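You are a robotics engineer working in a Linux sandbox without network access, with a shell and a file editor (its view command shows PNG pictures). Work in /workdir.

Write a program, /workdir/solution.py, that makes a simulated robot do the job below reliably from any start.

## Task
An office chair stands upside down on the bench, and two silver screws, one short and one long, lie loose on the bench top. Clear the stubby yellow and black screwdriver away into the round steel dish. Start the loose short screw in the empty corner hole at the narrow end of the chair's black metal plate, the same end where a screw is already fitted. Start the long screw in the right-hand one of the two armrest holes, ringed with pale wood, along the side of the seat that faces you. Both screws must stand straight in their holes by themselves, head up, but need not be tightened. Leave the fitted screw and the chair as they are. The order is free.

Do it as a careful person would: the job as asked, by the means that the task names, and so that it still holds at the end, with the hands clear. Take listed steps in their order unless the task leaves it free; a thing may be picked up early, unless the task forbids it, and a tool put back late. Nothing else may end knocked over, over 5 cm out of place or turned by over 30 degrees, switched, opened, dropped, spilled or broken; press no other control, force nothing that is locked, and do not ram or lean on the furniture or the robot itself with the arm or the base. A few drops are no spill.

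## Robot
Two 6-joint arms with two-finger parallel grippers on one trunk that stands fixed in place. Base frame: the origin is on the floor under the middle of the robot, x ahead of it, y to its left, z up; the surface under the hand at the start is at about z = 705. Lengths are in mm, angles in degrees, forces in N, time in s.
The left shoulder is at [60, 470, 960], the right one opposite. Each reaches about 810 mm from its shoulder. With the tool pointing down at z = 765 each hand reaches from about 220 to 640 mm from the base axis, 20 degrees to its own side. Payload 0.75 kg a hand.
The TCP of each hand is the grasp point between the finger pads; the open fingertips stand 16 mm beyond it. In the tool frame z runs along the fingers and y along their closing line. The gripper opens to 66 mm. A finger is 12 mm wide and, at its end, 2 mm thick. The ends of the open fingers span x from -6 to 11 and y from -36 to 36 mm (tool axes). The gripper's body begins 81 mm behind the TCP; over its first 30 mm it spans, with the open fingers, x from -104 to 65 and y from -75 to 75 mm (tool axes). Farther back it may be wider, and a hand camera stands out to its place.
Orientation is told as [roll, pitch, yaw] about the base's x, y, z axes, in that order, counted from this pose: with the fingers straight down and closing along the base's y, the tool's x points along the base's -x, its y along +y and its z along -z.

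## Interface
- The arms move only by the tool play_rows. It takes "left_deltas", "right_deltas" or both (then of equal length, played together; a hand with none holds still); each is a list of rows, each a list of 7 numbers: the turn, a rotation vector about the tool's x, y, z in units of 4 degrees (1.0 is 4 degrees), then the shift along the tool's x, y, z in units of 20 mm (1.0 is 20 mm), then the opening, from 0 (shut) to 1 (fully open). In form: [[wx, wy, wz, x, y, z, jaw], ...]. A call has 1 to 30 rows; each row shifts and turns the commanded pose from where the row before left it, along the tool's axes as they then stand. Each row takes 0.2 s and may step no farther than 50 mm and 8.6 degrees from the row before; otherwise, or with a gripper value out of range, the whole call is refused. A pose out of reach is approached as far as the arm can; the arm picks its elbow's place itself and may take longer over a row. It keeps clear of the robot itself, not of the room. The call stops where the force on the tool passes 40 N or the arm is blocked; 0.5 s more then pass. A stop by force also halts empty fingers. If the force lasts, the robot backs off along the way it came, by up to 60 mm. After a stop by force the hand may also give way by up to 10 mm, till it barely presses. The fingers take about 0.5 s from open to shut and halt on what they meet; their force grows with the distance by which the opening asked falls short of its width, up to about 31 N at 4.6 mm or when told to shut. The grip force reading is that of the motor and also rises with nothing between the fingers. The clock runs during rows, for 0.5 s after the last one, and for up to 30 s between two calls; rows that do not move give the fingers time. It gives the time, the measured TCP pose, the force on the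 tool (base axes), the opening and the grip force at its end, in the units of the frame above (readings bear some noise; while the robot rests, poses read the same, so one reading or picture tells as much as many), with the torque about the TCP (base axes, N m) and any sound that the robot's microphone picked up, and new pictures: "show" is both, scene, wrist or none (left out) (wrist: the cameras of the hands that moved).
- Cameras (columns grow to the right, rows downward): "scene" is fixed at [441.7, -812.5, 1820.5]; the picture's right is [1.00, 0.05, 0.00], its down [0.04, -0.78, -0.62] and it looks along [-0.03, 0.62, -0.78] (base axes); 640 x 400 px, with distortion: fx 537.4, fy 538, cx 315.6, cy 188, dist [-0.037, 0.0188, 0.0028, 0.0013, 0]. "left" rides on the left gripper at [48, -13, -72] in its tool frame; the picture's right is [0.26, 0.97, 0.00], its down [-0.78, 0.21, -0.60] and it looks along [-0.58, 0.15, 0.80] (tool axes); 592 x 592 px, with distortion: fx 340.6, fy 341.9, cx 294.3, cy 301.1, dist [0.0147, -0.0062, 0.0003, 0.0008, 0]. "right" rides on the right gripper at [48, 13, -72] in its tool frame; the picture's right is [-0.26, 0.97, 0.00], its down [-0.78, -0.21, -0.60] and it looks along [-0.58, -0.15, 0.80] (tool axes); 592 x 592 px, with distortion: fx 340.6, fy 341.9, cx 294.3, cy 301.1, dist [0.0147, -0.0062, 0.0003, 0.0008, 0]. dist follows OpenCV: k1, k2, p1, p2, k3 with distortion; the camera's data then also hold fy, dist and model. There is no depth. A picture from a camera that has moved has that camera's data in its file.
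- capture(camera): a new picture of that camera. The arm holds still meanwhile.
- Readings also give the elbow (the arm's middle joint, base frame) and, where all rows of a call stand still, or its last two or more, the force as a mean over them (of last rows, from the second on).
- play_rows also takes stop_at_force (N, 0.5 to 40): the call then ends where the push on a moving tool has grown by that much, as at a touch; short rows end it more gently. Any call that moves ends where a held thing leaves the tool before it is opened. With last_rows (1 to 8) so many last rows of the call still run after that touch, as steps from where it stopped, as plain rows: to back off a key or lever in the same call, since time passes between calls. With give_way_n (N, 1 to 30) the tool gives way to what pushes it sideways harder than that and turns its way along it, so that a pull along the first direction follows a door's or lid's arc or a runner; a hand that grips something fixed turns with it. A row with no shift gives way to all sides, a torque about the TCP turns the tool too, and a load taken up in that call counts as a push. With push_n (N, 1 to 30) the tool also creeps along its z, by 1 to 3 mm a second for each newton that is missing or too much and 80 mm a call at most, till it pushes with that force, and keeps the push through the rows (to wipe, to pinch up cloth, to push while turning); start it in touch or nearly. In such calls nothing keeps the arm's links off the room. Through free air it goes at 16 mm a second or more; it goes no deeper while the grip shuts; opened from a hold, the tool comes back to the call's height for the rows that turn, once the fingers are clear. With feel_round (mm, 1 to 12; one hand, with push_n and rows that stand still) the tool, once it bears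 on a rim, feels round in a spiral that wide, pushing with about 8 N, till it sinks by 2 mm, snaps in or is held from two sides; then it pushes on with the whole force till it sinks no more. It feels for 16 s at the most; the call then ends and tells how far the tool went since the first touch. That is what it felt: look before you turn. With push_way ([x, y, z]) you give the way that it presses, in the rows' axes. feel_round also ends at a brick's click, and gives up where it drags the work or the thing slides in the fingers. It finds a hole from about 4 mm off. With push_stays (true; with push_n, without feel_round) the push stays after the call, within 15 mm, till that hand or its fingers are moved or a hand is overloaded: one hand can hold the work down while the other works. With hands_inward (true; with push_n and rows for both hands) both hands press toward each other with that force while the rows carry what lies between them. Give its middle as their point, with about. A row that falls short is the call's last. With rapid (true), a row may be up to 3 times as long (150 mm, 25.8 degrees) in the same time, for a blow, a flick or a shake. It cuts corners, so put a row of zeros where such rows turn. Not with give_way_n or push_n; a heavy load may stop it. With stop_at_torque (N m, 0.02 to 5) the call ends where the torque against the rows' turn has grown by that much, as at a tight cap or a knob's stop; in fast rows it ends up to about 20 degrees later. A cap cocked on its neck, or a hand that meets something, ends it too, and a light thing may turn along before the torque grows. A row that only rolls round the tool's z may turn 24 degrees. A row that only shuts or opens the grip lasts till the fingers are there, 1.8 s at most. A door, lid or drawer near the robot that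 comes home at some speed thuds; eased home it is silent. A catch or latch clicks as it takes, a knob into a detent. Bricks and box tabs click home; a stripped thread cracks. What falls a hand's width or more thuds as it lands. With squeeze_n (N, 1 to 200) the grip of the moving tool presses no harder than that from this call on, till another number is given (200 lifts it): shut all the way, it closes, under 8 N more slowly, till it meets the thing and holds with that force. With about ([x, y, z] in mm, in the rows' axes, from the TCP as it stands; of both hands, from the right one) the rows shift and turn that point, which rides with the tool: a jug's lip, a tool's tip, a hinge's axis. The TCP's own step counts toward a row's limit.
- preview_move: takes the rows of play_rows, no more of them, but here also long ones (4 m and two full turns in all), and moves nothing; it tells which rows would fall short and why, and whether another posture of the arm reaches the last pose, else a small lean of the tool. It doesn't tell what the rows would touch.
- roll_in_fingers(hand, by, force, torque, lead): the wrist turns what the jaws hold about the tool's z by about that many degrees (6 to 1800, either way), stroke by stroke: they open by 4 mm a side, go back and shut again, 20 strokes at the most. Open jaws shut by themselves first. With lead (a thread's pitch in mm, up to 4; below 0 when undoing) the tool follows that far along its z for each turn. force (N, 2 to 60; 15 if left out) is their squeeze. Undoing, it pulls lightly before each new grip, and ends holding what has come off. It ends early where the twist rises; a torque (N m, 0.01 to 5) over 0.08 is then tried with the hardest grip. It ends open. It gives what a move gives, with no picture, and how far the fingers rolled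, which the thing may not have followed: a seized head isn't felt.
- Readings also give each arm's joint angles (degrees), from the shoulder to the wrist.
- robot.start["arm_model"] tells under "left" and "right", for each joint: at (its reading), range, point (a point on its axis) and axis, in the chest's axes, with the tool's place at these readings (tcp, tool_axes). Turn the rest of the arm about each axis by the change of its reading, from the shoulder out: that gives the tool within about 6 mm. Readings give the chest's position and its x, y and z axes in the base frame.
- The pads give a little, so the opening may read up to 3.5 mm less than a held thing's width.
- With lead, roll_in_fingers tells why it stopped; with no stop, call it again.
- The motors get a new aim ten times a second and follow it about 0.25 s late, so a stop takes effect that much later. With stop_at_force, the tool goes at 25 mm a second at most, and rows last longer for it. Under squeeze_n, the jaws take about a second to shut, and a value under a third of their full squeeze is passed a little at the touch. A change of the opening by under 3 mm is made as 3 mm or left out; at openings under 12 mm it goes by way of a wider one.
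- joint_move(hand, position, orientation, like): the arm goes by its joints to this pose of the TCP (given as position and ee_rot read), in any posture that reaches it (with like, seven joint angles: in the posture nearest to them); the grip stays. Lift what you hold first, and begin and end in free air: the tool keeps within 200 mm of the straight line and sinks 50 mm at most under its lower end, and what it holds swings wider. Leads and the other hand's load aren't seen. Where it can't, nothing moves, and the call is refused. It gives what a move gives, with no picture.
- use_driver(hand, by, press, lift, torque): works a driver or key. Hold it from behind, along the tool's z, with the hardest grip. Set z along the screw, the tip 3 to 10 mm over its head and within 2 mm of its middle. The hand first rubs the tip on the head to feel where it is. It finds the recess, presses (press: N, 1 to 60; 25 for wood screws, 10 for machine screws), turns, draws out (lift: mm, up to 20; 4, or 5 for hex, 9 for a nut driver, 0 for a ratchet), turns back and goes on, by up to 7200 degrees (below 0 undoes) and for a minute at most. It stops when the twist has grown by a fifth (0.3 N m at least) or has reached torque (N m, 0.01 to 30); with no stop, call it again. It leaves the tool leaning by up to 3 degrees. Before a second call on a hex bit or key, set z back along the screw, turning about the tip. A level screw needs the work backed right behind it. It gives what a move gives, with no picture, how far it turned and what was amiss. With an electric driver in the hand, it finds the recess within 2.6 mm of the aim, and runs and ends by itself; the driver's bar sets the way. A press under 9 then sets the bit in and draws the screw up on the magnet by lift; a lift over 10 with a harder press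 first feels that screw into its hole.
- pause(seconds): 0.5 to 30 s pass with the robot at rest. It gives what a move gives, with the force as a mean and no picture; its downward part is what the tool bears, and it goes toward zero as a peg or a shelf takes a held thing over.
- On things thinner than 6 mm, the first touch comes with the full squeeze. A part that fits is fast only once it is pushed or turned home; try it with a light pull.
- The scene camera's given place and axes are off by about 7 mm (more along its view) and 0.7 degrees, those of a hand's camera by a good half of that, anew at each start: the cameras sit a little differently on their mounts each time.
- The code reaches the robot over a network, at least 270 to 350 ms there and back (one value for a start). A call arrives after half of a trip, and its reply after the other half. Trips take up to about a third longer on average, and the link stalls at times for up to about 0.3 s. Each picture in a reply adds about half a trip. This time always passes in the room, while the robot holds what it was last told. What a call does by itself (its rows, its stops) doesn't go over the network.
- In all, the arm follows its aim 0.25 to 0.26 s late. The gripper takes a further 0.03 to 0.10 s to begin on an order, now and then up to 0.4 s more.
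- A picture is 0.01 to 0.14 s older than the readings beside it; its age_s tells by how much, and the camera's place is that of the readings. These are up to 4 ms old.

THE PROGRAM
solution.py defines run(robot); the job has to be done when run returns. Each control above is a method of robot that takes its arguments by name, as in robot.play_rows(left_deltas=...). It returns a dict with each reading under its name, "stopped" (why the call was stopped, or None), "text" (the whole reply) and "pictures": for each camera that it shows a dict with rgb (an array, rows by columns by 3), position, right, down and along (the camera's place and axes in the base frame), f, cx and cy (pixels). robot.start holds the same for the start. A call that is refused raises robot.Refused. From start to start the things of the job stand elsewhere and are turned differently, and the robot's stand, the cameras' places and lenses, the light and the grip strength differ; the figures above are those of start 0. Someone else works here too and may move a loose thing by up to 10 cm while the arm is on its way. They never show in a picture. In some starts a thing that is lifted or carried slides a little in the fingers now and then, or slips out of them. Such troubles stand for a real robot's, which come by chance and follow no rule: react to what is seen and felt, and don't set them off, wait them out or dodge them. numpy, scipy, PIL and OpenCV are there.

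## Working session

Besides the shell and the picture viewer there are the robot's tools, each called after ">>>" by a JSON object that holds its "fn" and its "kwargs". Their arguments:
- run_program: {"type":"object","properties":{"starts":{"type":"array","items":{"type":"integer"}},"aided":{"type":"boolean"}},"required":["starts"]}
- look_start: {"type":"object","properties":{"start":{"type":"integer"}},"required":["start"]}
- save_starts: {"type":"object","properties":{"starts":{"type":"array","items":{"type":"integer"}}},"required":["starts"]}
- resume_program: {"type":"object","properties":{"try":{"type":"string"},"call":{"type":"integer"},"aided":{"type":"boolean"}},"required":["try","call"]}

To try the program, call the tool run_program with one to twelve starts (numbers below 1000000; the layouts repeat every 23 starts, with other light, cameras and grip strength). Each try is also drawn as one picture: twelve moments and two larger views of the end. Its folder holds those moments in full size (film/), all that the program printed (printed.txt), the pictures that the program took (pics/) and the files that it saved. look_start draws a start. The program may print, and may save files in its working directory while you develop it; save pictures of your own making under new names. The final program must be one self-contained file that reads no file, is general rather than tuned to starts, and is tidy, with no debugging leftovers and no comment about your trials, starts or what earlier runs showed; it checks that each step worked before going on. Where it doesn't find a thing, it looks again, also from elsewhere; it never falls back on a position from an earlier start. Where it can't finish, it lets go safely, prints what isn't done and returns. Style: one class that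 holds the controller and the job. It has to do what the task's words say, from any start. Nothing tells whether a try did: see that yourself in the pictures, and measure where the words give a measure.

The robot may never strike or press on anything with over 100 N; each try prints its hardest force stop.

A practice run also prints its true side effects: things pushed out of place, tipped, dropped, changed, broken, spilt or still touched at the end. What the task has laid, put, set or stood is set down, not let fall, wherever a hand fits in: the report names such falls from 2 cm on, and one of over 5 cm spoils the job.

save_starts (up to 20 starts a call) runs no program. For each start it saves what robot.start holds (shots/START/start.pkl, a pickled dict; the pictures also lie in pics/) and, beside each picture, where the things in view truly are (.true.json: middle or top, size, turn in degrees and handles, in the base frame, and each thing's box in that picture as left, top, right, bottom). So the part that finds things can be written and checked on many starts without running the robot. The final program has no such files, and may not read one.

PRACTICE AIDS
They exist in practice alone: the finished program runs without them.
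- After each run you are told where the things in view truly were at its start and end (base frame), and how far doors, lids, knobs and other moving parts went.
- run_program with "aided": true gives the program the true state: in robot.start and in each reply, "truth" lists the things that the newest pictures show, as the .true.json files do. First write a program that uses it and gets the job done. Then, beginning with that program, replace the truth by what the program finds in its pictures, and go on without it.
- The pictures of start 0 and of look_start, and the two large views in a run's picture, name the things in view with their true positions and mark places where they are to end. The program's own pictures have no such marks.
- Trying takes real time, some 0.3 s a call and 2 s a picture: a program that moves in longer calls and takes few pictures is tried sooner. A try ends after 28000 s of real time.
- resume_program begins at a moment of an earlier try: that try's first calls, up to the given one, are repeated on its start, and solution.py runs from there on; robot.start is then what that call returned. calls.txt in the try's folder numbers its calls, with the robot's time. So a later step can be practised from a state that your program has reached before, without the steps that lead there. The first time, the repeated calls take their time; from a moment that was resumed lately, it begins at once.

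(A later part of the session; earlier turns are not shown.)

```bash
cd /workdir; ls; wc -l parts/*.py; cat parts/00_head.py parts/10_kin.py parts/20_motion.py
```

```text
__pycache__
cand0.pkl
cand1.pkl
core.py
crop.py
dev
dj.py
dv.py
dx.py
e1.py
ed.py
fing.pkl
full.py
holes.pkl
job.py
lg.sh
lib.py
lying.pkl
lying_res.pkl
m.png
m2.png
m_left.png
m_right.png
m_scene.png
mk.sh
mont.py
o.txt
parts
parts_v1
parts_v46
parts_v55
parts_watch
pics
plot.py
rel.py
rl.sh
runs
shots
si.sh
slim.py
sm.sh
solution.py
start0
t0.py
t1.py
t10.py
t11.py
t12.py
t13.py
t14.py
t15.py
t16.py
t17.py
t18.py
t19.py
t2.py
t20.py
t21.py
t22.py
t23.py
t24.py
t25.py
t26.py
t27.py
t28.py
t29.py
t3.py
t30.py
t31.py
t32.py
t33.py
t34.py
t35.py
t36.py
t4.py
t40.py
t41.py
t42.py
t43.py
t44.py
t45.py
t46.py
t47.py
t5.py
t50.py
t51.py
t52.py
t53.py
t54.py
t55.py
t56.py
t57.py
t58.py
t59.py
t6.py
t60.py
t61.py
t7.py
t8.py
t9.py
tab.py
tr.py
v.png
v2.png
x_rel.py
x_watch.py
  160 parts/00_head.py
   61 parts/10_kin.py
  112 parts/20_motion.py
  130 parts/30_plan.py
  122 parts/40_cam.py
  288 parts/50_find.py
  264 parts/60_steps.py
  242 parts/70_screws.py
 1379 total
"""Puts the stubby screwdriver into the dish and starts two screws in an upturned office chair.

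Lengths are in mm and angles in degrees. A pose is a place and a matrix whose columns are the tool's axes.
"""
from itertools import product
from types import SimpleNamespace as Record

import cv2
import numpy as np
from scipy import ndimage
from scipy.optimize import least_squares
from scipy.spatial.transform import Rotation

HANDS = ('left', 'right')
OTHER = {'left': 'right', 'right': 'left'}
JOINTS = [0, 1, 3, 4, 5, 6]                  # the readings that belong to real joints
UP = np.array([0., 0., 1.])
TOOL_DOWN = np.diag([-1., 1., -1.])          # the tool's axes at roll = pitch = yaw = 0
FULL_OPENING = 66.
SLAB_FRONT, SLAB_TOP = 165., 835.            # the plate that carries the robot's shoulders
BENCH_HEIGHT = 705.                          # as told; measured before anything is touched
HEADROOM = 45.                               # kept over the bench and the seat while travelling
LEVEL_DOUBT = 12.                            # how far from its expected height a top may be felt
FINE_STEP = .8                               # by which a held screw is lowered
RISE = 85.                                   # from how high a hand comes straight down on its work

# Balls that cover a hand, as x, y, z (tool axes) and radius.
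HAND_BALLS = np.array([[0, 0, -150, 42], [0, 45, -97, 30], [0, -45, -97, 30], [30, 0, -97, 35], [-40, 0, -105, 35],
                       [-78, 0, -92, 36], [48, 0, -72, 22], [0, 28, -55, 24], [0, -28, -55, 24], [0, 0, -15, 18]], float)
# Corners of a finger, with y counted from its pad.
FINGER = np.array([[-2, 0, 16], [9, 0, 16], [-2, 2, 16], [9, 2, 16], [-10, 0, -60], [29, 0, -50], [30, 36, -50], [-10, 36, -60]])
FINGER_END = FINGER[:2].mean(0)

# The chair's build, in its own axes: the origin is the foot of its column on the upturned face of the seat,
# x runs across the seat away from the robot and y toward the plate's narrow end.
SEAT_THICKNESS = 80.
SEAT_MIDDLE, SEAT_HALF_SIDE = np.array([0, 25.]), np.array([250, 235.])
ARMREST_HOLES = np.array([[-190, -38, 0], [-172, 92, 0], [178, 88, 0], [190, -38, 0.]])    # the near right one first
PLATE_HOLE = np.array([-59, 107, 3.])
BLACK_SPOTS = np.array([[-20, -30, 0], [-15, 10, 0], [20, -60, 0], [-60, -90, 0], [-252, -90, 0], [-243, 20, 0.]])
CLOTH_SPOTS = np.array([[-90, 0, 0], [-130, 90, 0], [-150, -130, 0], [0, -155, 0], [-150, 25, 0.]])
HANDY_SPOTS = np.array(list(product((-150, -130, -110), (0, 25, 50, 75), [0.])))    # bare cloth to lay a screw on
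# Rods that cover its housing, knob and column, and one leg of the star with its castor: both ends and a radius.
CHAIR_RODS = np.array([[0, -50, 10, 0, 45, 10, 42], [0, -64, 22, 0, -82, 90, 32], [0, 0, 0, 0, 0, 330, 30.]])
LEG_RODS = np.array([[0, 0, 305, 300, 0, 343, 12], [295, 0, 360, 295, 0, 392, 22.]])
LEG_BERTH = 18.                              # added to the legs' radii, as their place is known only roughly

SCREW_LENGTHS = {'short screw': 26., 'long screw': 34.}
HOLES = {'short screw': PLATE_HOLE, 'long screw': ARMREST_HOLES[0]}
PLATE_THICKNESS, SLOT_RADIUS, SLOT_STRETCH = 3., 4., 3.
BORE_RADIUS, NUT_RADIUS, BORE_DEPTH, BORE_TURN = 3.6, 5., 5., -12.
HOLE_GRAIN = .2                              # of the maps on which the holes are looked for
SLANT = 34.                                  # a screw is taken with the fingers leaning this far toward its tip
REST_LEAN = 3.5                              # at this angle a screw is left to rest on the wall of its hole
MOST_SLOPE = 3.                              # a held screw is set down only if it is this near to upright
MOST_SWING = 14.                             # a screw that has swung this far in the fingers is taken anew
MOST_LEAN = 6.5                              # a screw that leans by more than this is started anew
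# Where a screw's tip is tried, as offsets from the hole's seen middle: away from the camera, and sideways.
# None stands for a touch beside the hole.
AIMS = [None, (0, 0), (-.7, 0), (.7, 0), None, (0, 0), (0, .6), (0, -.6), (-1.3, 0), (1.3, 0), (-.6, -.5), (.6, .5)]
SHANK_RADIUS, HEAD_RADIUS, HEAD_HEIGHT = 3., 6.5, 4.
HANDLE_RADIUS, BELLY = 15.5, 20.             # the screwdriver's handle is thickest this far behind its middle
DISH_RADIUS, DISH_HEIGHT, FLOOR_RADIUS, DISH_FLOOR = 69., 26., 56.5, 5.

# Postures to look round from: the wrist's place, and the tool's azimuth, tilt and roll.
OUTLOOKS = [((140, 210, 1240), 50, 10), ((140, 210, 1240), 22, 12), ((140, 210, 1240), -5, 8), ((200, 210, 1120), 20, 10, -40),
            ((190, 210, 1020), 10, 35, -90), ((190, 210, 1020), 25, 40)]
MORE_OUTLOOKS = [((150, 300, 1240), 40, 12), ((150, 130, 1240), 5, 12), ((150, 130, 1240), 65, 12), ((180, 210, 1100), -15, 20)]


def unit(v):
    v = np.asarray(v, float)
    return v / np.linalg.norm(v, axis=-1, keepdims=True)


def length(v):
    return np.linalg.norm(v, axis=-1)


def wrap(angle):
    return (np.asarray(angle) + 180) % 360 - 180


def bearing(v):
    v = np.asarray(v)
    return np.degrees(np.arctan2(v[..., 1], v[..., 0]))


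def rotation(vector):
    return Rotation.from_rotvec(vector, degrees=True).as_matrix()


def rotation_vector(matrix):
    return Rotation.from_matrix(matrix).as_rotvec(degrees=True)


def about_x(angle):
    return rotation(np.multiply.outer(angle, [1., 0., 0.]))


def about_y(angle):
    return rotation(np.multiply.outer(angle, [0., 1., 0.]))


def about_z(angle):
    return rotation(np.multiply.outer(angle, UP))


def heading(angle):
    return about_z(angle)[..., 0]


def leaning(azimuth, tilt, roll=0.):
    """Tool axes for fingers that lean from straight down toward an azimuth; at roll 0 the camera trails."""
    return about_z(azimuth) @ about_y(180 - np.asarray(tilt)) @ about_z(roll)


def combinations(*choices):
    """One array per list of choices, together holding every combination."""
    return np.array(list(product(*choices)), float).T


def disc_mean(picture, outer, inner=0.):
    """The mean round every pixel over a disc or a ring; the radii are in pixels."""
    distance = np.hypot(*np.ogrid[-int(outer) - 1:int(outer) + 2, -int(outer) - 1:int(outer) + 2])
    weights = np.clip(outer + .5 - distance, 0, 1) * (np.clip(distance - inner + .5, 0, 1) if inner else 1)
    return cv2.filter2D(picture, -1, weights / weights.sum())


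def peak(scores):
    return np.unravel_index(np.argmax(scores), scores.shape)


def sample(picture, spots):
    """A picture's values at (column, row) spots, blended between its pixels."""
    return ndimage.map_coordinates(picture, [spots[..., 1], spots[..., 0]], order=1, mode='nearest')


class ChairJob:
    """The controller of both arms, and the job."""

    def __init__(self, robot):
        self.robot = robot
        self.random = np.random.default_rng(0)
        self.sift = cv2.SIFT_create(1200, contrastThreshold=.015)
        self.arms = {hand: self.build_arm(hand) for hand in HANDS}
        self.views, self.matches = [], []
        self.bench = BENCH_HEIGHT
        self.chair = self.bare_bench = None
        self.last_seen = {}                  # where the loose things were, by name
        self.holes = {}
        self.obstacles = {}                  # upright cylinders to keep clear of, by name: the middle of the top and a radius
        self.taken_from = None               # the pose in which the thing in the hand was picked up
        self.take_readings(robot.start)
        for hand, arm in self.arms.items():
            picture = robot.start['pictures'][hand]
            place, axes = self.pose(hand)
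            arm.camera_place = (picture['position'] - place) @ axes
            arm.camera_axes = rotation(rotation_vector(axes.T @ np.c_[picture['right'], picture['down'], picture['along']]))

    # ------------------------------------------------------------------ kinematics

    def build_arm(self, hand):
        start = self.robot.start
        model = start['arm_model'][hand]
        points = np.array(model['point'])
        upper = points[3] - points[1]
        azimuth = -np.sign(points[1, 1]) * model['at'][0]
        return Record(sign=-np.sign(points[1, 1]), shoulder=start['chest position'] + points[1],
                      upper=length(upper), fore=length(points[5] - points[3]), hand=length(model['tcp'] - points[5]),
                      bend=np.degrees(np.arctan2(upper @ heading(azimuth), upper[2])) - model['at'][1],
                      limits=np.array(model['range'])[JOINTS].T,
                      errors=np.zeros(12),            # of the six joint readings, the camera's place and its axes
                      command=np.array(start[hand + '_joint angles'])[JOINTS] - [0, .5, 0, 0, 0, 0],
                      jaw=1., joints=None)

    def chain(self, hand, joints):
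        """Elbow, wrist, TCP and tool axes for one or many sets of joint angles."""
        arm, q = self.arms[hand], np.asarray(joints, float).T
        plane = about_z(arm.sign * q[0])
        elbow = arm.shoulder + (plane @ about_y(q[1] + arm.bend))[..., 2] * arm.upper
        forearm = plane @ about_y(q[1] + q[2])
        wrist = elbow + forearm[..., 2] * arm.fore
        axes = forearm @ about_z(arm.sign * q[3]) @ about_y(q[4]) @ about_z(arm.sign * q[5])
        return elbow, wrist, wrist + axes[..., 2] * arm.hand, axes

    def joints_for(self, hand, place, axes):
        """Joint angles for one or many poses; a pose out of reach gives a stretched elbow."""
        arm = self.arms[hand]
        wrist = place - axes[..., 2] * arm.hand - arm.shoulder
        span, a, b = length(wrist), arm.upper, arm.fore
        elbow, rise, inner = np.degrees(np.arccos(np.clip(
            [(span ** 2 - a * a - b * b) / (2 * a * b), wrist[..., 2] / span, (span ** 2 + a * a - b * b) / (2 * a * span)],
            -1, 1)))
        rest = (about_z(bearing(wrist)) @ about_y(rise - inner + elbow)).swapaxes(-1, -2) @ axes
        return np.stack([arm.sign * bearing(wrist), rise - inner - arm.bend, elbow + arm.bend,
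                         arm.sign * bearing(rest[..., 2]), np.degrees(np.arccos(np.clip(rest[..., 2, 2], -1, 1))),
                         arm.sign * bearing(rest[..., 2, :] * [-1, 1, 0])], axis=-1)

    def take_readings(self, reply):
        """Keeps a reply; the joint angles are refined by the pose, which is told more finely."""
        self.reply = reply
        for hand, arm in self.arms.items():
            told = np.array(reply[hand + '_joint angles'])[JOINTS]
            axes = Rotation.from_euler('xyz', reply[hand + '_ee_rot'], degrees=True).as_matrix() @ TOOL_DOWN
            fine = self.joints_for(hand, np.array(reply[hand + '_position']), axes)
            arm.joints = fine if np.abs(fine - told).max() < .5 else told

    def joints(self, hand):
        return self.arms[hand].joints + self.arms[hand].errors[:6]

    def pose(self, hand):
        return self.chain(hand, self.joints(hand))[2:]

    def where(self, hand, point):
        place, axes = self.pose(hand)
        return place + axes @ point

    def width(self, hand):
        return self.reply[hand + '_width']

    # ------------------------------------------------------------------ moving

    def play(self, hand, rows, **options):
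        """Plays rows of any number; tells whether all of them ran."""
        for first in range(0, len(rows), 30):
            self.take_readings(self.robot.play_rows(**{hand + '_deltas': rows[first:first + 30]}, **options))
            if self.reply['stopped']:
                self.arms[hand].command = self.arms[hand].joints
                return False
        return True

    def still_row(self, hand):
        return [0.] * 6 + [self.arms[hand].jaw]

    def rows_between(self, hand, start, goal):
        """The rows that take the command straight from one posture to another."""
        (place, next_place), (axes, next_axes) = self.chain(hand, np.array([start, goal]))[2:]
        turn, shift = rotation_vector(axes.T @ next_axes), next_place - place
        count = int(max(length(shift) / 48, length(turn) / 8.4)) + 1
        return [np.r_[turn / count / 4, shift @ axes @ rotation(turn * part / count) / count / 20, self.arms[hand].jaw].tolist()
                for part in range(count)]

    def slack(self, hand, joints):
        """How far the command has to be behind or ahead of each joint before friction and weight let it move."""
        reach = length((self.chain(hand, joints)[1] - self.arms[hand].shoulder)[:2])
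        return np.array([-.15, -1.3 - reach / 700, -.5, -.1, -.3, -.1]), np.array([.15, .5, .4, .1, .2, .1])

    def follow(self, hand, path):
        """Moves through a list of joint angles, leading each joint by its slack; tells whether the arm arrived."""
        arm = self.arms[hand]
        begin = last = arm.joints
        lead, rows = arm.command - arm.joints, []
        for joints in np.asarray(path) - arm.errors[:6]:
            behind, ahead = self.slack(hand, joints)
            command = last + lead
            lead = np.where(joints - last > .03, ahead, np.where(joints - last < -.03, behind, lead))
            rows += self.rows_between(hand, command, joints + lead)
            last = joints
        if not self.play(hand, rows + [self.still_row(hand)]):
            return False
        left_over = np.clip(last + lead - arm.joints, *self.slack(hand, arm.joints))
        arm.command = arm.joints + np.where(np.abs(arm.joints - begin) > .2, lead, left_over)
        return np.abs(arm.joints - last).max() < 4

    def line_to(self, hand, place, axes=None, step=20.):
        """Moves straight to a pose, by so many mm a row."""
        start, start_axes = self.pose(hand)
        turn = np.zeros(3) if axes is None else rotation_vector(start_axes.T @ axes)
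        count = int(max(length(place - start) / step, length(turn) / 5)) + 1
        parts = np.arange(1, count + 1)[:, None] / count
        path = self.joints_for(hand, start + (place - start) * parts, start_axes @ rotation(turn * parts))
        return self.follow(hand, path)

    def nudge(self, hand, offset, point, slacken=False):
        """Moves a point of the tool a little, sideways by the wrist and up or down by the shoulder; the other joints go slack.

        The arm ignores a very small change of its aim, so the rows go by way of a slightly higher one.
        """
        arm, fine = self.arms[hand], np.eye(6)[[1, 3, 4, 5]] / 100
        places, axes = self.chain(hand, self.joints(hand) + np.r_[np.zeros((1, 6)), fine])[2:]
        shifts = (places + axes @ point)[1:] - self.where(hand, point)
        effect = np.c_[shifts[1:, :2], rotation_vector(axes[2:] @ axes[0].T) / 10]
        behind, ahead = arm.joints + self.slack(hand, arm.joints)
        aim = np.r_[arm.command[0], behind[1] if offset[2] > 0 else max(arm.command[1], ahead[1] - .3), arm.command[2:]]
        if slacken:
            aim[[0, 2]] = arm.joints[[0, 2]]
        aim += np.r_[offset[2] / shifts[0, 2], np.linalg.lstsq(effect.T, np.r_[offset[:2], 0, 0, 0])[0]] @ fine
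        higher = aim + 3 / shifts[0, 2] * fine[0]
        rows = self.rows_between(hand, arm.command, higher) + self.rows_between(hand, higher, aim)
        arm.command = aim
        return self.play(hand, rows)

    def lift(self, hand, height):
        return self.line_to(hand, self.pose(hand)[0] + height * UP, step=12)

    def sink(self, hand, place, doubt, point, leeway, step):
        """Lowers a point of the tool on a place till the tool bears on something, at most by the doubt under the place.

        Every new aim shakes the hand a little, so none is given while the shoulder is creeping down of itself and
        the point is bound to land within the leeway. Returns where the point has come to rest, or None if stopped.
        """
        heights, lowest, pressed = [np.inf] * 2, np.inf, 0.
        for count in range(90):
            spot = self.where(hand, point)
            reach = spot - self.arms[hand].shoulder
            height, way = spot[2] - place[2], np.cross(np.cross(UP, reach), reach)
            heights.append(height)
            if not lowest - .3 < height < lowest + .8:
                lowest, pressed = height, 0.
            if height < -doubt or pressed > (3 if height < doubt else 8):
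                break
            miss = (place - spot + way * height / way[2])[:2]
            astray = height > 1 and length(miss) > leeway + height / 20 and pressed < 1.5
            down = step * (height > 5 or heights[-3] - height < step / 2)
            pressed += down
            if not (astray or down):
                self.play(hand, [self.still_row(hand)])
            elif not self.nudge(hand, np.r_[.8 * miss * astray, -down], point, count == 0):
                return None
        return self.where(hand, point)

    def come_down(self, hand, place, axes, doubt, point=np.zeros(3), leeway=1., step=1.5):
        """Goes to just above a place, and sinks from there."""
        arrived = self.line_to(hand, place + (doubt + 5) * UP - axes @ point, axes, step=10)
        return self.sink(hand, place, doubt, point, leeway, step) if arrived else None

    def set_jaws(self, hand, opening):
        """Opens or shuts the fingers and returns the opening at which they have come to rest."""
        self.arms[hand].jaw = float(opening / FULL_OPENING)
        self.play(hand, [self.still_row(hand)] * 4)
        return self.width(hand)
```

```bash
cd /workdir; cat parts/30_plan.py parts/40_cam.py
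```

```text
    # ------------------------------------------------------------------ keeping clear

    def balls(self, hand, joints):
        """Middles and radii of balls that cover the arm, for one or many sets of joint angles."""
        arm, q = self.arms[hand], np.asarray(joints).T
        elbow, wrist, place, axes = self.chain(hand, joints)
        corner = arm.shoulder + (about_z(arm.sign * q[0]) @ about_y(q[1]))[..., 2] * 285
        middles = [arm.shoulder + (corner - arm.shoulder) * part for part in (.45, .6, .75, .88, 1)]
        middles += [elbow + (wrist - elbow) * part for part in np.linspace(0, 1, 8)]
        middles += [place + axes @ ball[:3] for ball in HAND_BALLS]
        return np.stack(middles, axis=-2), np.r_[[28] * 3, 36, 42, 50, 36, [28] * 3, [38] * 3, HAND_BALLS[:, 3]]

    def fit(self, hand, joints):
        """Whether postures lie within the joints' ranges, with the elbow and the wrist not stretched out."""
        low, high = self.arms[hand].limits
        return ((joints > low + 4) & (joints < high - 4)).all(-1) & (np.abs(joints[..., 2] - 103) < 60) & (joints[..., 4] > 12)

    def clearance(self, hand, joints, headroom=0.):
        """The least distance from the arm to the room and to the robot, whose other arm is parked.

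        The bench and the seat count as higher by the headroom, for what lies on them and what the hand holds.
        """
        points, radii = self.balls(hand, joints)
        x, z = points[..., 0], points[..., 2]
        others, other_radii = self.balls(OTHER[hand], self.parked(OTHER[hand]))
        gaps = [z - self.bench - headroom, np.hypot(np.maximum(x - SLAB_FRONT, 0), np.maximum(z - SLAB_TOP, 0)) - 5,
                length(points[..., :2]) - 45, (length(points[..., None, :] - others) - other_radii).min(-1) - 10,
                self.chair_distance(points, headroom)]
        gaps += [np.hypot(np.maximum(length(points[..., :2] - top[:2]) - radius, 0), np.maximum(z - top[2], 0))
                 for top, radius in self.obstacles.values()]
        return np.where(self.fit(hand, joints), (np.min(gaps, axis=0) - radii).min(-1), -100)

    def chair_distance(self, points, headroom=0.):
        """The distance to the chair; as long as it hasn't been found, to wherever it could be."""
        if self.chair is None:
            x, z = points[..., 0], points[..., 2] - self.bench
            return np.minimum(np.maximum(290 - x, 375 - z), np.minimum(430 - x, z - 130))
        local = (points - self.chair.place) @ self.chair.axes
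        beside = length(np.maximum(np.abs(local[..., :2] - SEAT_MIDDLE) - SEAT_HALF_SIDE + 60, 0)) - 60
        above = local[..., 2] - headroom
        seat = np.where(beside < 0, above, np.hypot(beside, np.maximum(above, 0)))
        starts, runs = self.chair.rods[:, :3], self.chair.rods[:, 3:6] - self.chair.rods[:, :3]
        offsets = local[..., None, :] - starts
        parts = np.clip((offsets * runs).sum(-1) / (runs * runs).sum(-1), 0, 1)
        radii = self.chair.rods[:, 6] + self.chair.berth * (np.arange(len(runs)) >= len(CHAIR_RODS))
        return np.minimum(seat, (length(offsets - parts[..., None] * runs) - radii).min(-1))

    def way_is_free(self, hand, start, goal, margin):
        count = int(np.abs((goal - start) * [3, 3, 2.5, 1.2, 1.2, .8]).max() / 5) + 2
        return self.clearance(hand, np.linspace(start, goal, count)[1:], HEADROOM).min() >= margin

    def route(self, hand, goal, margin):
        """Postures that lead to the goal by free straight moves of the joints, or None."""
        start = self.joints(hand)
        margin = min(margin, self.clearance(hand, np.array([start, goal]), HEADROOM).min() - 1)
        if self.way_is_free(hand, start, goal, margin):
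            return [goal]
        between = start + (goal - start) * self.random.random((2000, 6))
        between[::2, 1:3] += (self.parked(hand)[1:3] - between[::2, 1:3]) * self.random.random((1000, 1))
        stops = self.random.normal(between, self.random.uniform(.1, 1.2, (2000, 1)) * [20, 25, 25, 40, 30, 40])
        stops = stops[self.clearance(hand, stops, HEADROOM) > margin + 3]
        from_start, to_goal = [], []
        for stop in stops[np.argsort(self.effort(stops - start) + self.effort(stops - goal))][:400]:
            leaves, arrives = self.way_is_free(hand, start, stop, margin), self.way_is_free(hand, stop, goal, margin)
            if leaves and arrives:
                return [stop, goal]
            from_start += [stop] * bool(leaves)
            to_goal += [stop] * bool(arrives)
        for first, second in sorted(product(from_start[:30], to_goal[:30]), key=lambda two: self.effort(two[0] - two[1])):
            if self.way_is_free(hand, first, second, margin):
                return [first, second, goal]
        return None

    @staticmethod
    def effort(change):
        return length(change * [2, 2, 2, 1, 1, .6])

    def travel(self, hand, goal):
        """Parks the other arm and moves this one to a posture; tells whether it arrived."""
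        return self.park(OTHER[hand]) and self.go_round(hand, goal)

    def go_round(self, hand, goal):
        """Moves to a posture round all that is in the way."""
        stops = self.route(hand, goal, 20) or self.route(hand, goal, 10)
        if stops is None:
            return False
        path = [self.joints(hand)]
        for stop in stops:
            count = int(np.abs((stop - path[-1]) / [3, 3, 4, 6, 6, 7]).max()) + 2
            path += list(np.linspace(path[-1], stop, count)[1:]) + [stop]
        return self.follow(hand, path[1:])

    def drawn_back(self, hand, wrist, azimuth, tilt, roll=0.):
        """The posture with the wrist at a place on its own side; azimuth and roll count toward the other arm."""
        arm = self.arms[hand]
        axes = leaning(arm.sign * azimuth, tilt, arm.sign * roll)
        return self.joints_for(hand, np.multiply(wrist, [1, -arm.sign, 1]) + axes[:, 2] * arm.hand, axes)

    def parked(self, hand):
        return self.drawn_back(hand, (110, 300, 1230), 75, 0)

    def is_parked(self, hand):
        return np.abs(self.joints(hand) - self.parked(hand)).max() < 5

    def park(self, hand):
        return self.is_parked(hand) or self.go_round(hand, self.parked(hand))

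    def rate(self, hand, places, axes, rise):
        """How awkward poses are to which the hand comes down by the rise: infinitely, if out of reach or too near something."""
        work, entry = self.joints_for(hand, places, axes), self.joints_for(hand, places + rise * UP, axes)
        fit = self.fit(hand, work) & self.fit(hand, entry) & (np.abs(work - entry).max(-1) < 70)
        room = np.zeros(len(work))
        if fit.any():
            room[fit] = np.minimum(self.clearance(hand, work[fit]) + 8, self.clearance(hand, entry[fit], HEADROOM))
        cost = np.maximum(65 - work[:, 2], 0) / 8 + np.maximum(30 - work[:, 4], 0) / 8 + np.maximum(30 - room, 0) / 6
        return np.where(room > 13, cost, np.inf)

    def choose(self, hand, places, axes, cost, rise=RISE):
        """The best of many poses that the hand can get to, with the posture from which it comes down; None if there is none."""
        best = Record(cost=np.inf)
        for some in np.array_split(np.argsort(cost), len(cost) // 600 + 1):
            if cost[some].min(initial=np.inf) >= best.cost:
                break
            total = cost[some] + self.rate(hand, places[some], axes[some], rise)
            if total.min() < best.cost:
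                index = some[total.argmin()]
                best = Record(hand=hand, place=places[index], axes=axes[index], cost=total.min(),
                              entry=self.joints_for(hand, places[index] + rise * UP, axes[index]))
        return best if np.isfinite(best.cost) else None

    # ------------------------------------------------------------------ pictures and self-calibration

    def photograph(self, hand):
        self.play(hand, [self.still_row(hand)], show='wrist')
        return self.view_from(hand, self.reply['pictures'][hand])

    def view_from(self, hand, picture):
        lens = np.array([[picture['f'], 0, picture['cx']], [0, picture['fy'], picture['cy']], [0, 0, 1]])
        colours = np.float32(picture['rgb'])
        return Record(hand=hand, joints=self.arms[hand].joints, width=self.width(hand), rgb=picture['rgb'],
                      shade=np.log(cv2.GaussianBlur(colours[..., 0], (0, 0), .6) + 25),
                      warmth=np.log(cv2.GaussianBlur(colours, (0, 0), .9) + 12) @ np.float32([2.5, .4, -2.5]),
                      lens=lens, distortion=np.array(picture['dist'], float))

    def camera(self, hand, joints, errors=None):
        """The place and axes of a hand's camera at these joint readings."""
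        arm = self.arms[hand]
        errors = arm.errors if errors is None else errors
        place, axes = self.chain(hand, joints + errors[:6])[2:]
        return place + axes @ (arm.camera_place + errors[6:9]), axes @ rotation(errors[9:]) @ arm.camera_axes

    def pixels(self, view, points):
        """Where points of the room lie in a picture; far outside it if they are behind the camera."""
        place, axes = self.camera(view.hand, view.joints)
        local = (points - place) @ axes
        x, y = np.moveaxis(np.clip(local[..., :2] / np.maximum(local[..., 2:], 1e-3), -5, 5), -1, 0)
        k1, k2, p1, p2 = view.distortion[:4]
        square = np.minimum(x * x + y * y, 2)
        gain = 1 + k1 * square + k2 * square ** 2
        bent = np.stack([x * gain + 2 * p1 * x * y + p2 * (square + 2 * x * x),
                         y * gain + 2 * p2 * x * y + p1 * (square + 2 * y * y)], axis=-1)
        return bent * np.diag(view.lens)[:2] + view.lens[:2, 2]

    def free_sight(self, view, margin):
        """A mask of the pixels that the hand's own fingers don't hide."""
        mask = np.ones(view.rgb.shape[:2], np.uint8)
        place, axes = self.chain(view.hand, view.joints + self.arms[view.hand].errors[:6])[2:]
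        for side in (-1, 1):
            corners = (FINGER + [0, view.width / 2, 0]) * [1, side, 1]
            outline = cv2.convexHull(self.pixels(view, place + corners @ axes.T).astype(np.int32))
            cv2.fillPoly(mask, [outline], 0)
            cv2.polylines(mask, [outline], True, 0, 2 * margin + 1)
        return mask

    def from_above(self, view, middle, reach, grain):
        """A picture redrawn as a map of the level square round a point, and a mask of what it really shows."""
        points = self.grid(middle, reach, grain)
        spots = self.pixels(view, points).astype(np.float32)
        seen = cv2.remap(self.free_sight(view, 5), spots, None, cv2.INTER_NEAREST)
        return cv2.remap(view.rgb, spots, None, cv2.INTER_LINEAR, borderMode=cv2.BORDER_REPLICATE).astype(np.float32), seen > 0

    def mosaic(self, views, middle, reach, grain):
        """The points of a level square, and their colour as most pictures show it, with 1 for a middling grey."""
        points = self.grid(middle, reach, grain)
        layers = []
        for view in views:
            picture, seen = self.from_above(view, middle, reach, grain)
            seen &= unit(self.camera(view.hand, view.joints)[0] - points)[..., 2] > .3
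            grey = np.percentile(view.rgb[self.free_sight(view, 5) > 0], 30, axis=0) + 5
            layers.append(np.where(seen[..., None], (picture + 5) / np.float32(grey), np.inf))
        layers = np.sort(layers, axis=0)
        count = np.isfinite(layers).sum(0, keepdims=True)
        halves = [np.take_along_axis(layers, np.maximum(index, 0), 0)[0] for index in ((count - 1) // 2, count // 2)]
        return points, np.where(count[0] > 0, np.mean(halves, axis=0), 1)

    @staticmethod
    def grid(middle, reach, grain):
        steps = np.arange(-round(reach / grain), round(reach / grain) + 1) * grain
        return middle + np.stack(np.broadcast_arrays(steps[:, None], steps, 0), axis=-1)

    def remember(self, view):
        """Adds a picture to those that calibrate the arms, with the spots that it shares with earlier ones."""
        grey = cv2.GaussianBlur(cv2.cvtColor(view.rgb, cv2.COLOR_RGB2GRAY), (0, 0), .8)
        spots, looks = self.sift.detectAndCompute(cv2.createCLAHE(3, (4, 4)).apply(grey), self.free_sight(view, 25))
        if len(spots) < 20:
            return view
        flat = cv2.undistortPoints(np.array([[spot.pt] for spot in spots]), view.lens, view.distortion)[:, 0]
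        view.rays = np.c_[flat, np.ones(len(flat))]
        view.looks = np.sqrt(looks / looks.sum(1, keepdims=True))
        for index, earlier in enumerate(self.views):
            likeness = view.looks @ earlier.looks.T
            here, there = np.arange(len(likeness)), likeness.argmax(1)
            second, best = np.partition(likeness, -2)[:, -2:].T
            good = (likeness.argmax(0)[there] == here) & (1 - best < .64 * (1 - second))
            good &= length(view.rays - earlier.rays[there]) > .01
            if good.sum() >= 12:
                one, two = view.rays[good], earlier.rays[there[good]]
                agree = cv2.findEssentialMat(one[:, :2], two[:, :2], np.eye(3), cv2.RANSAC, .999, .004)[1]
                if agree is not None and agree.sum() >= 10:
                    kept = self.random.permutation(np.flatnonzero(agree))[:60]
                    self.matches += [(len(self.views), index, *one[k], *two[k]) for k in kept]
        self.views.append(view)
        return view

    def match_rays(self, errors):
        """Origins and directions of the two rays of every shared spot, for these errors of both arms."""
        places, axes = np.zeros((len(self.views), 3)), np.zeros((len(self.views), 3, 3))
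        for hand, arm_errors in zip(HANDS, errors.reshape(2, 12)):
            own = [index for index, view in enumerate(self.views) if view.hand == hand]
            places[own], axes[own] = self.camera(hand, np.array([self.views[k].joints for k in own]), arm_errors)
        table = self.match_table
        return [(places[index], unit(np.einsum('nij,nj->ni', axes[index], rays)))
                for index, rays in ((table[:, 0].astype(int), table[:, 2:5]), (table[:, 1].astype(int), table[:, 5:]))]

    def calibrate(self):
        """Finds the errors of the joint readings and camera mounts that make the rays to each shared spot meet."""
        self.match_table = np.array(self.matches)
        expected = np.tile([.7, .7, .7, 1.5, 2.5, 1.5, 5, 5, 5, .4, .4, .4], 2)

        def misses(errors, tolerance):
            (place, one), (other_place, two) = self.match_rays(errors)
            base = unit(other_place - place)
            normal = np.cross(base, one)
            miss = 340 * (normal * two).sum(1) / np.hypot(length(normal), length(np.cross(base, two)) + 1e-3)
            return np.r_[np.sign(miss) * np.sqrt(np.log1p((miss / tolerance) ** 2)), errors / expected]

        errors = np.concatenate([arm.errors for arm in self.arms.values()])
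        for tolerance in (1,) if errors.any() else (20, 4, 1):
            errors = least_squares(misses, errors, x_scale=expected, args=(tolerance,), ftol=1e-5, max_nfev=25).x
        for arm, arm_errors in zip(self.arms.values(), errors.reshape(2, 12)):
            arm.errors = arm_errors
```

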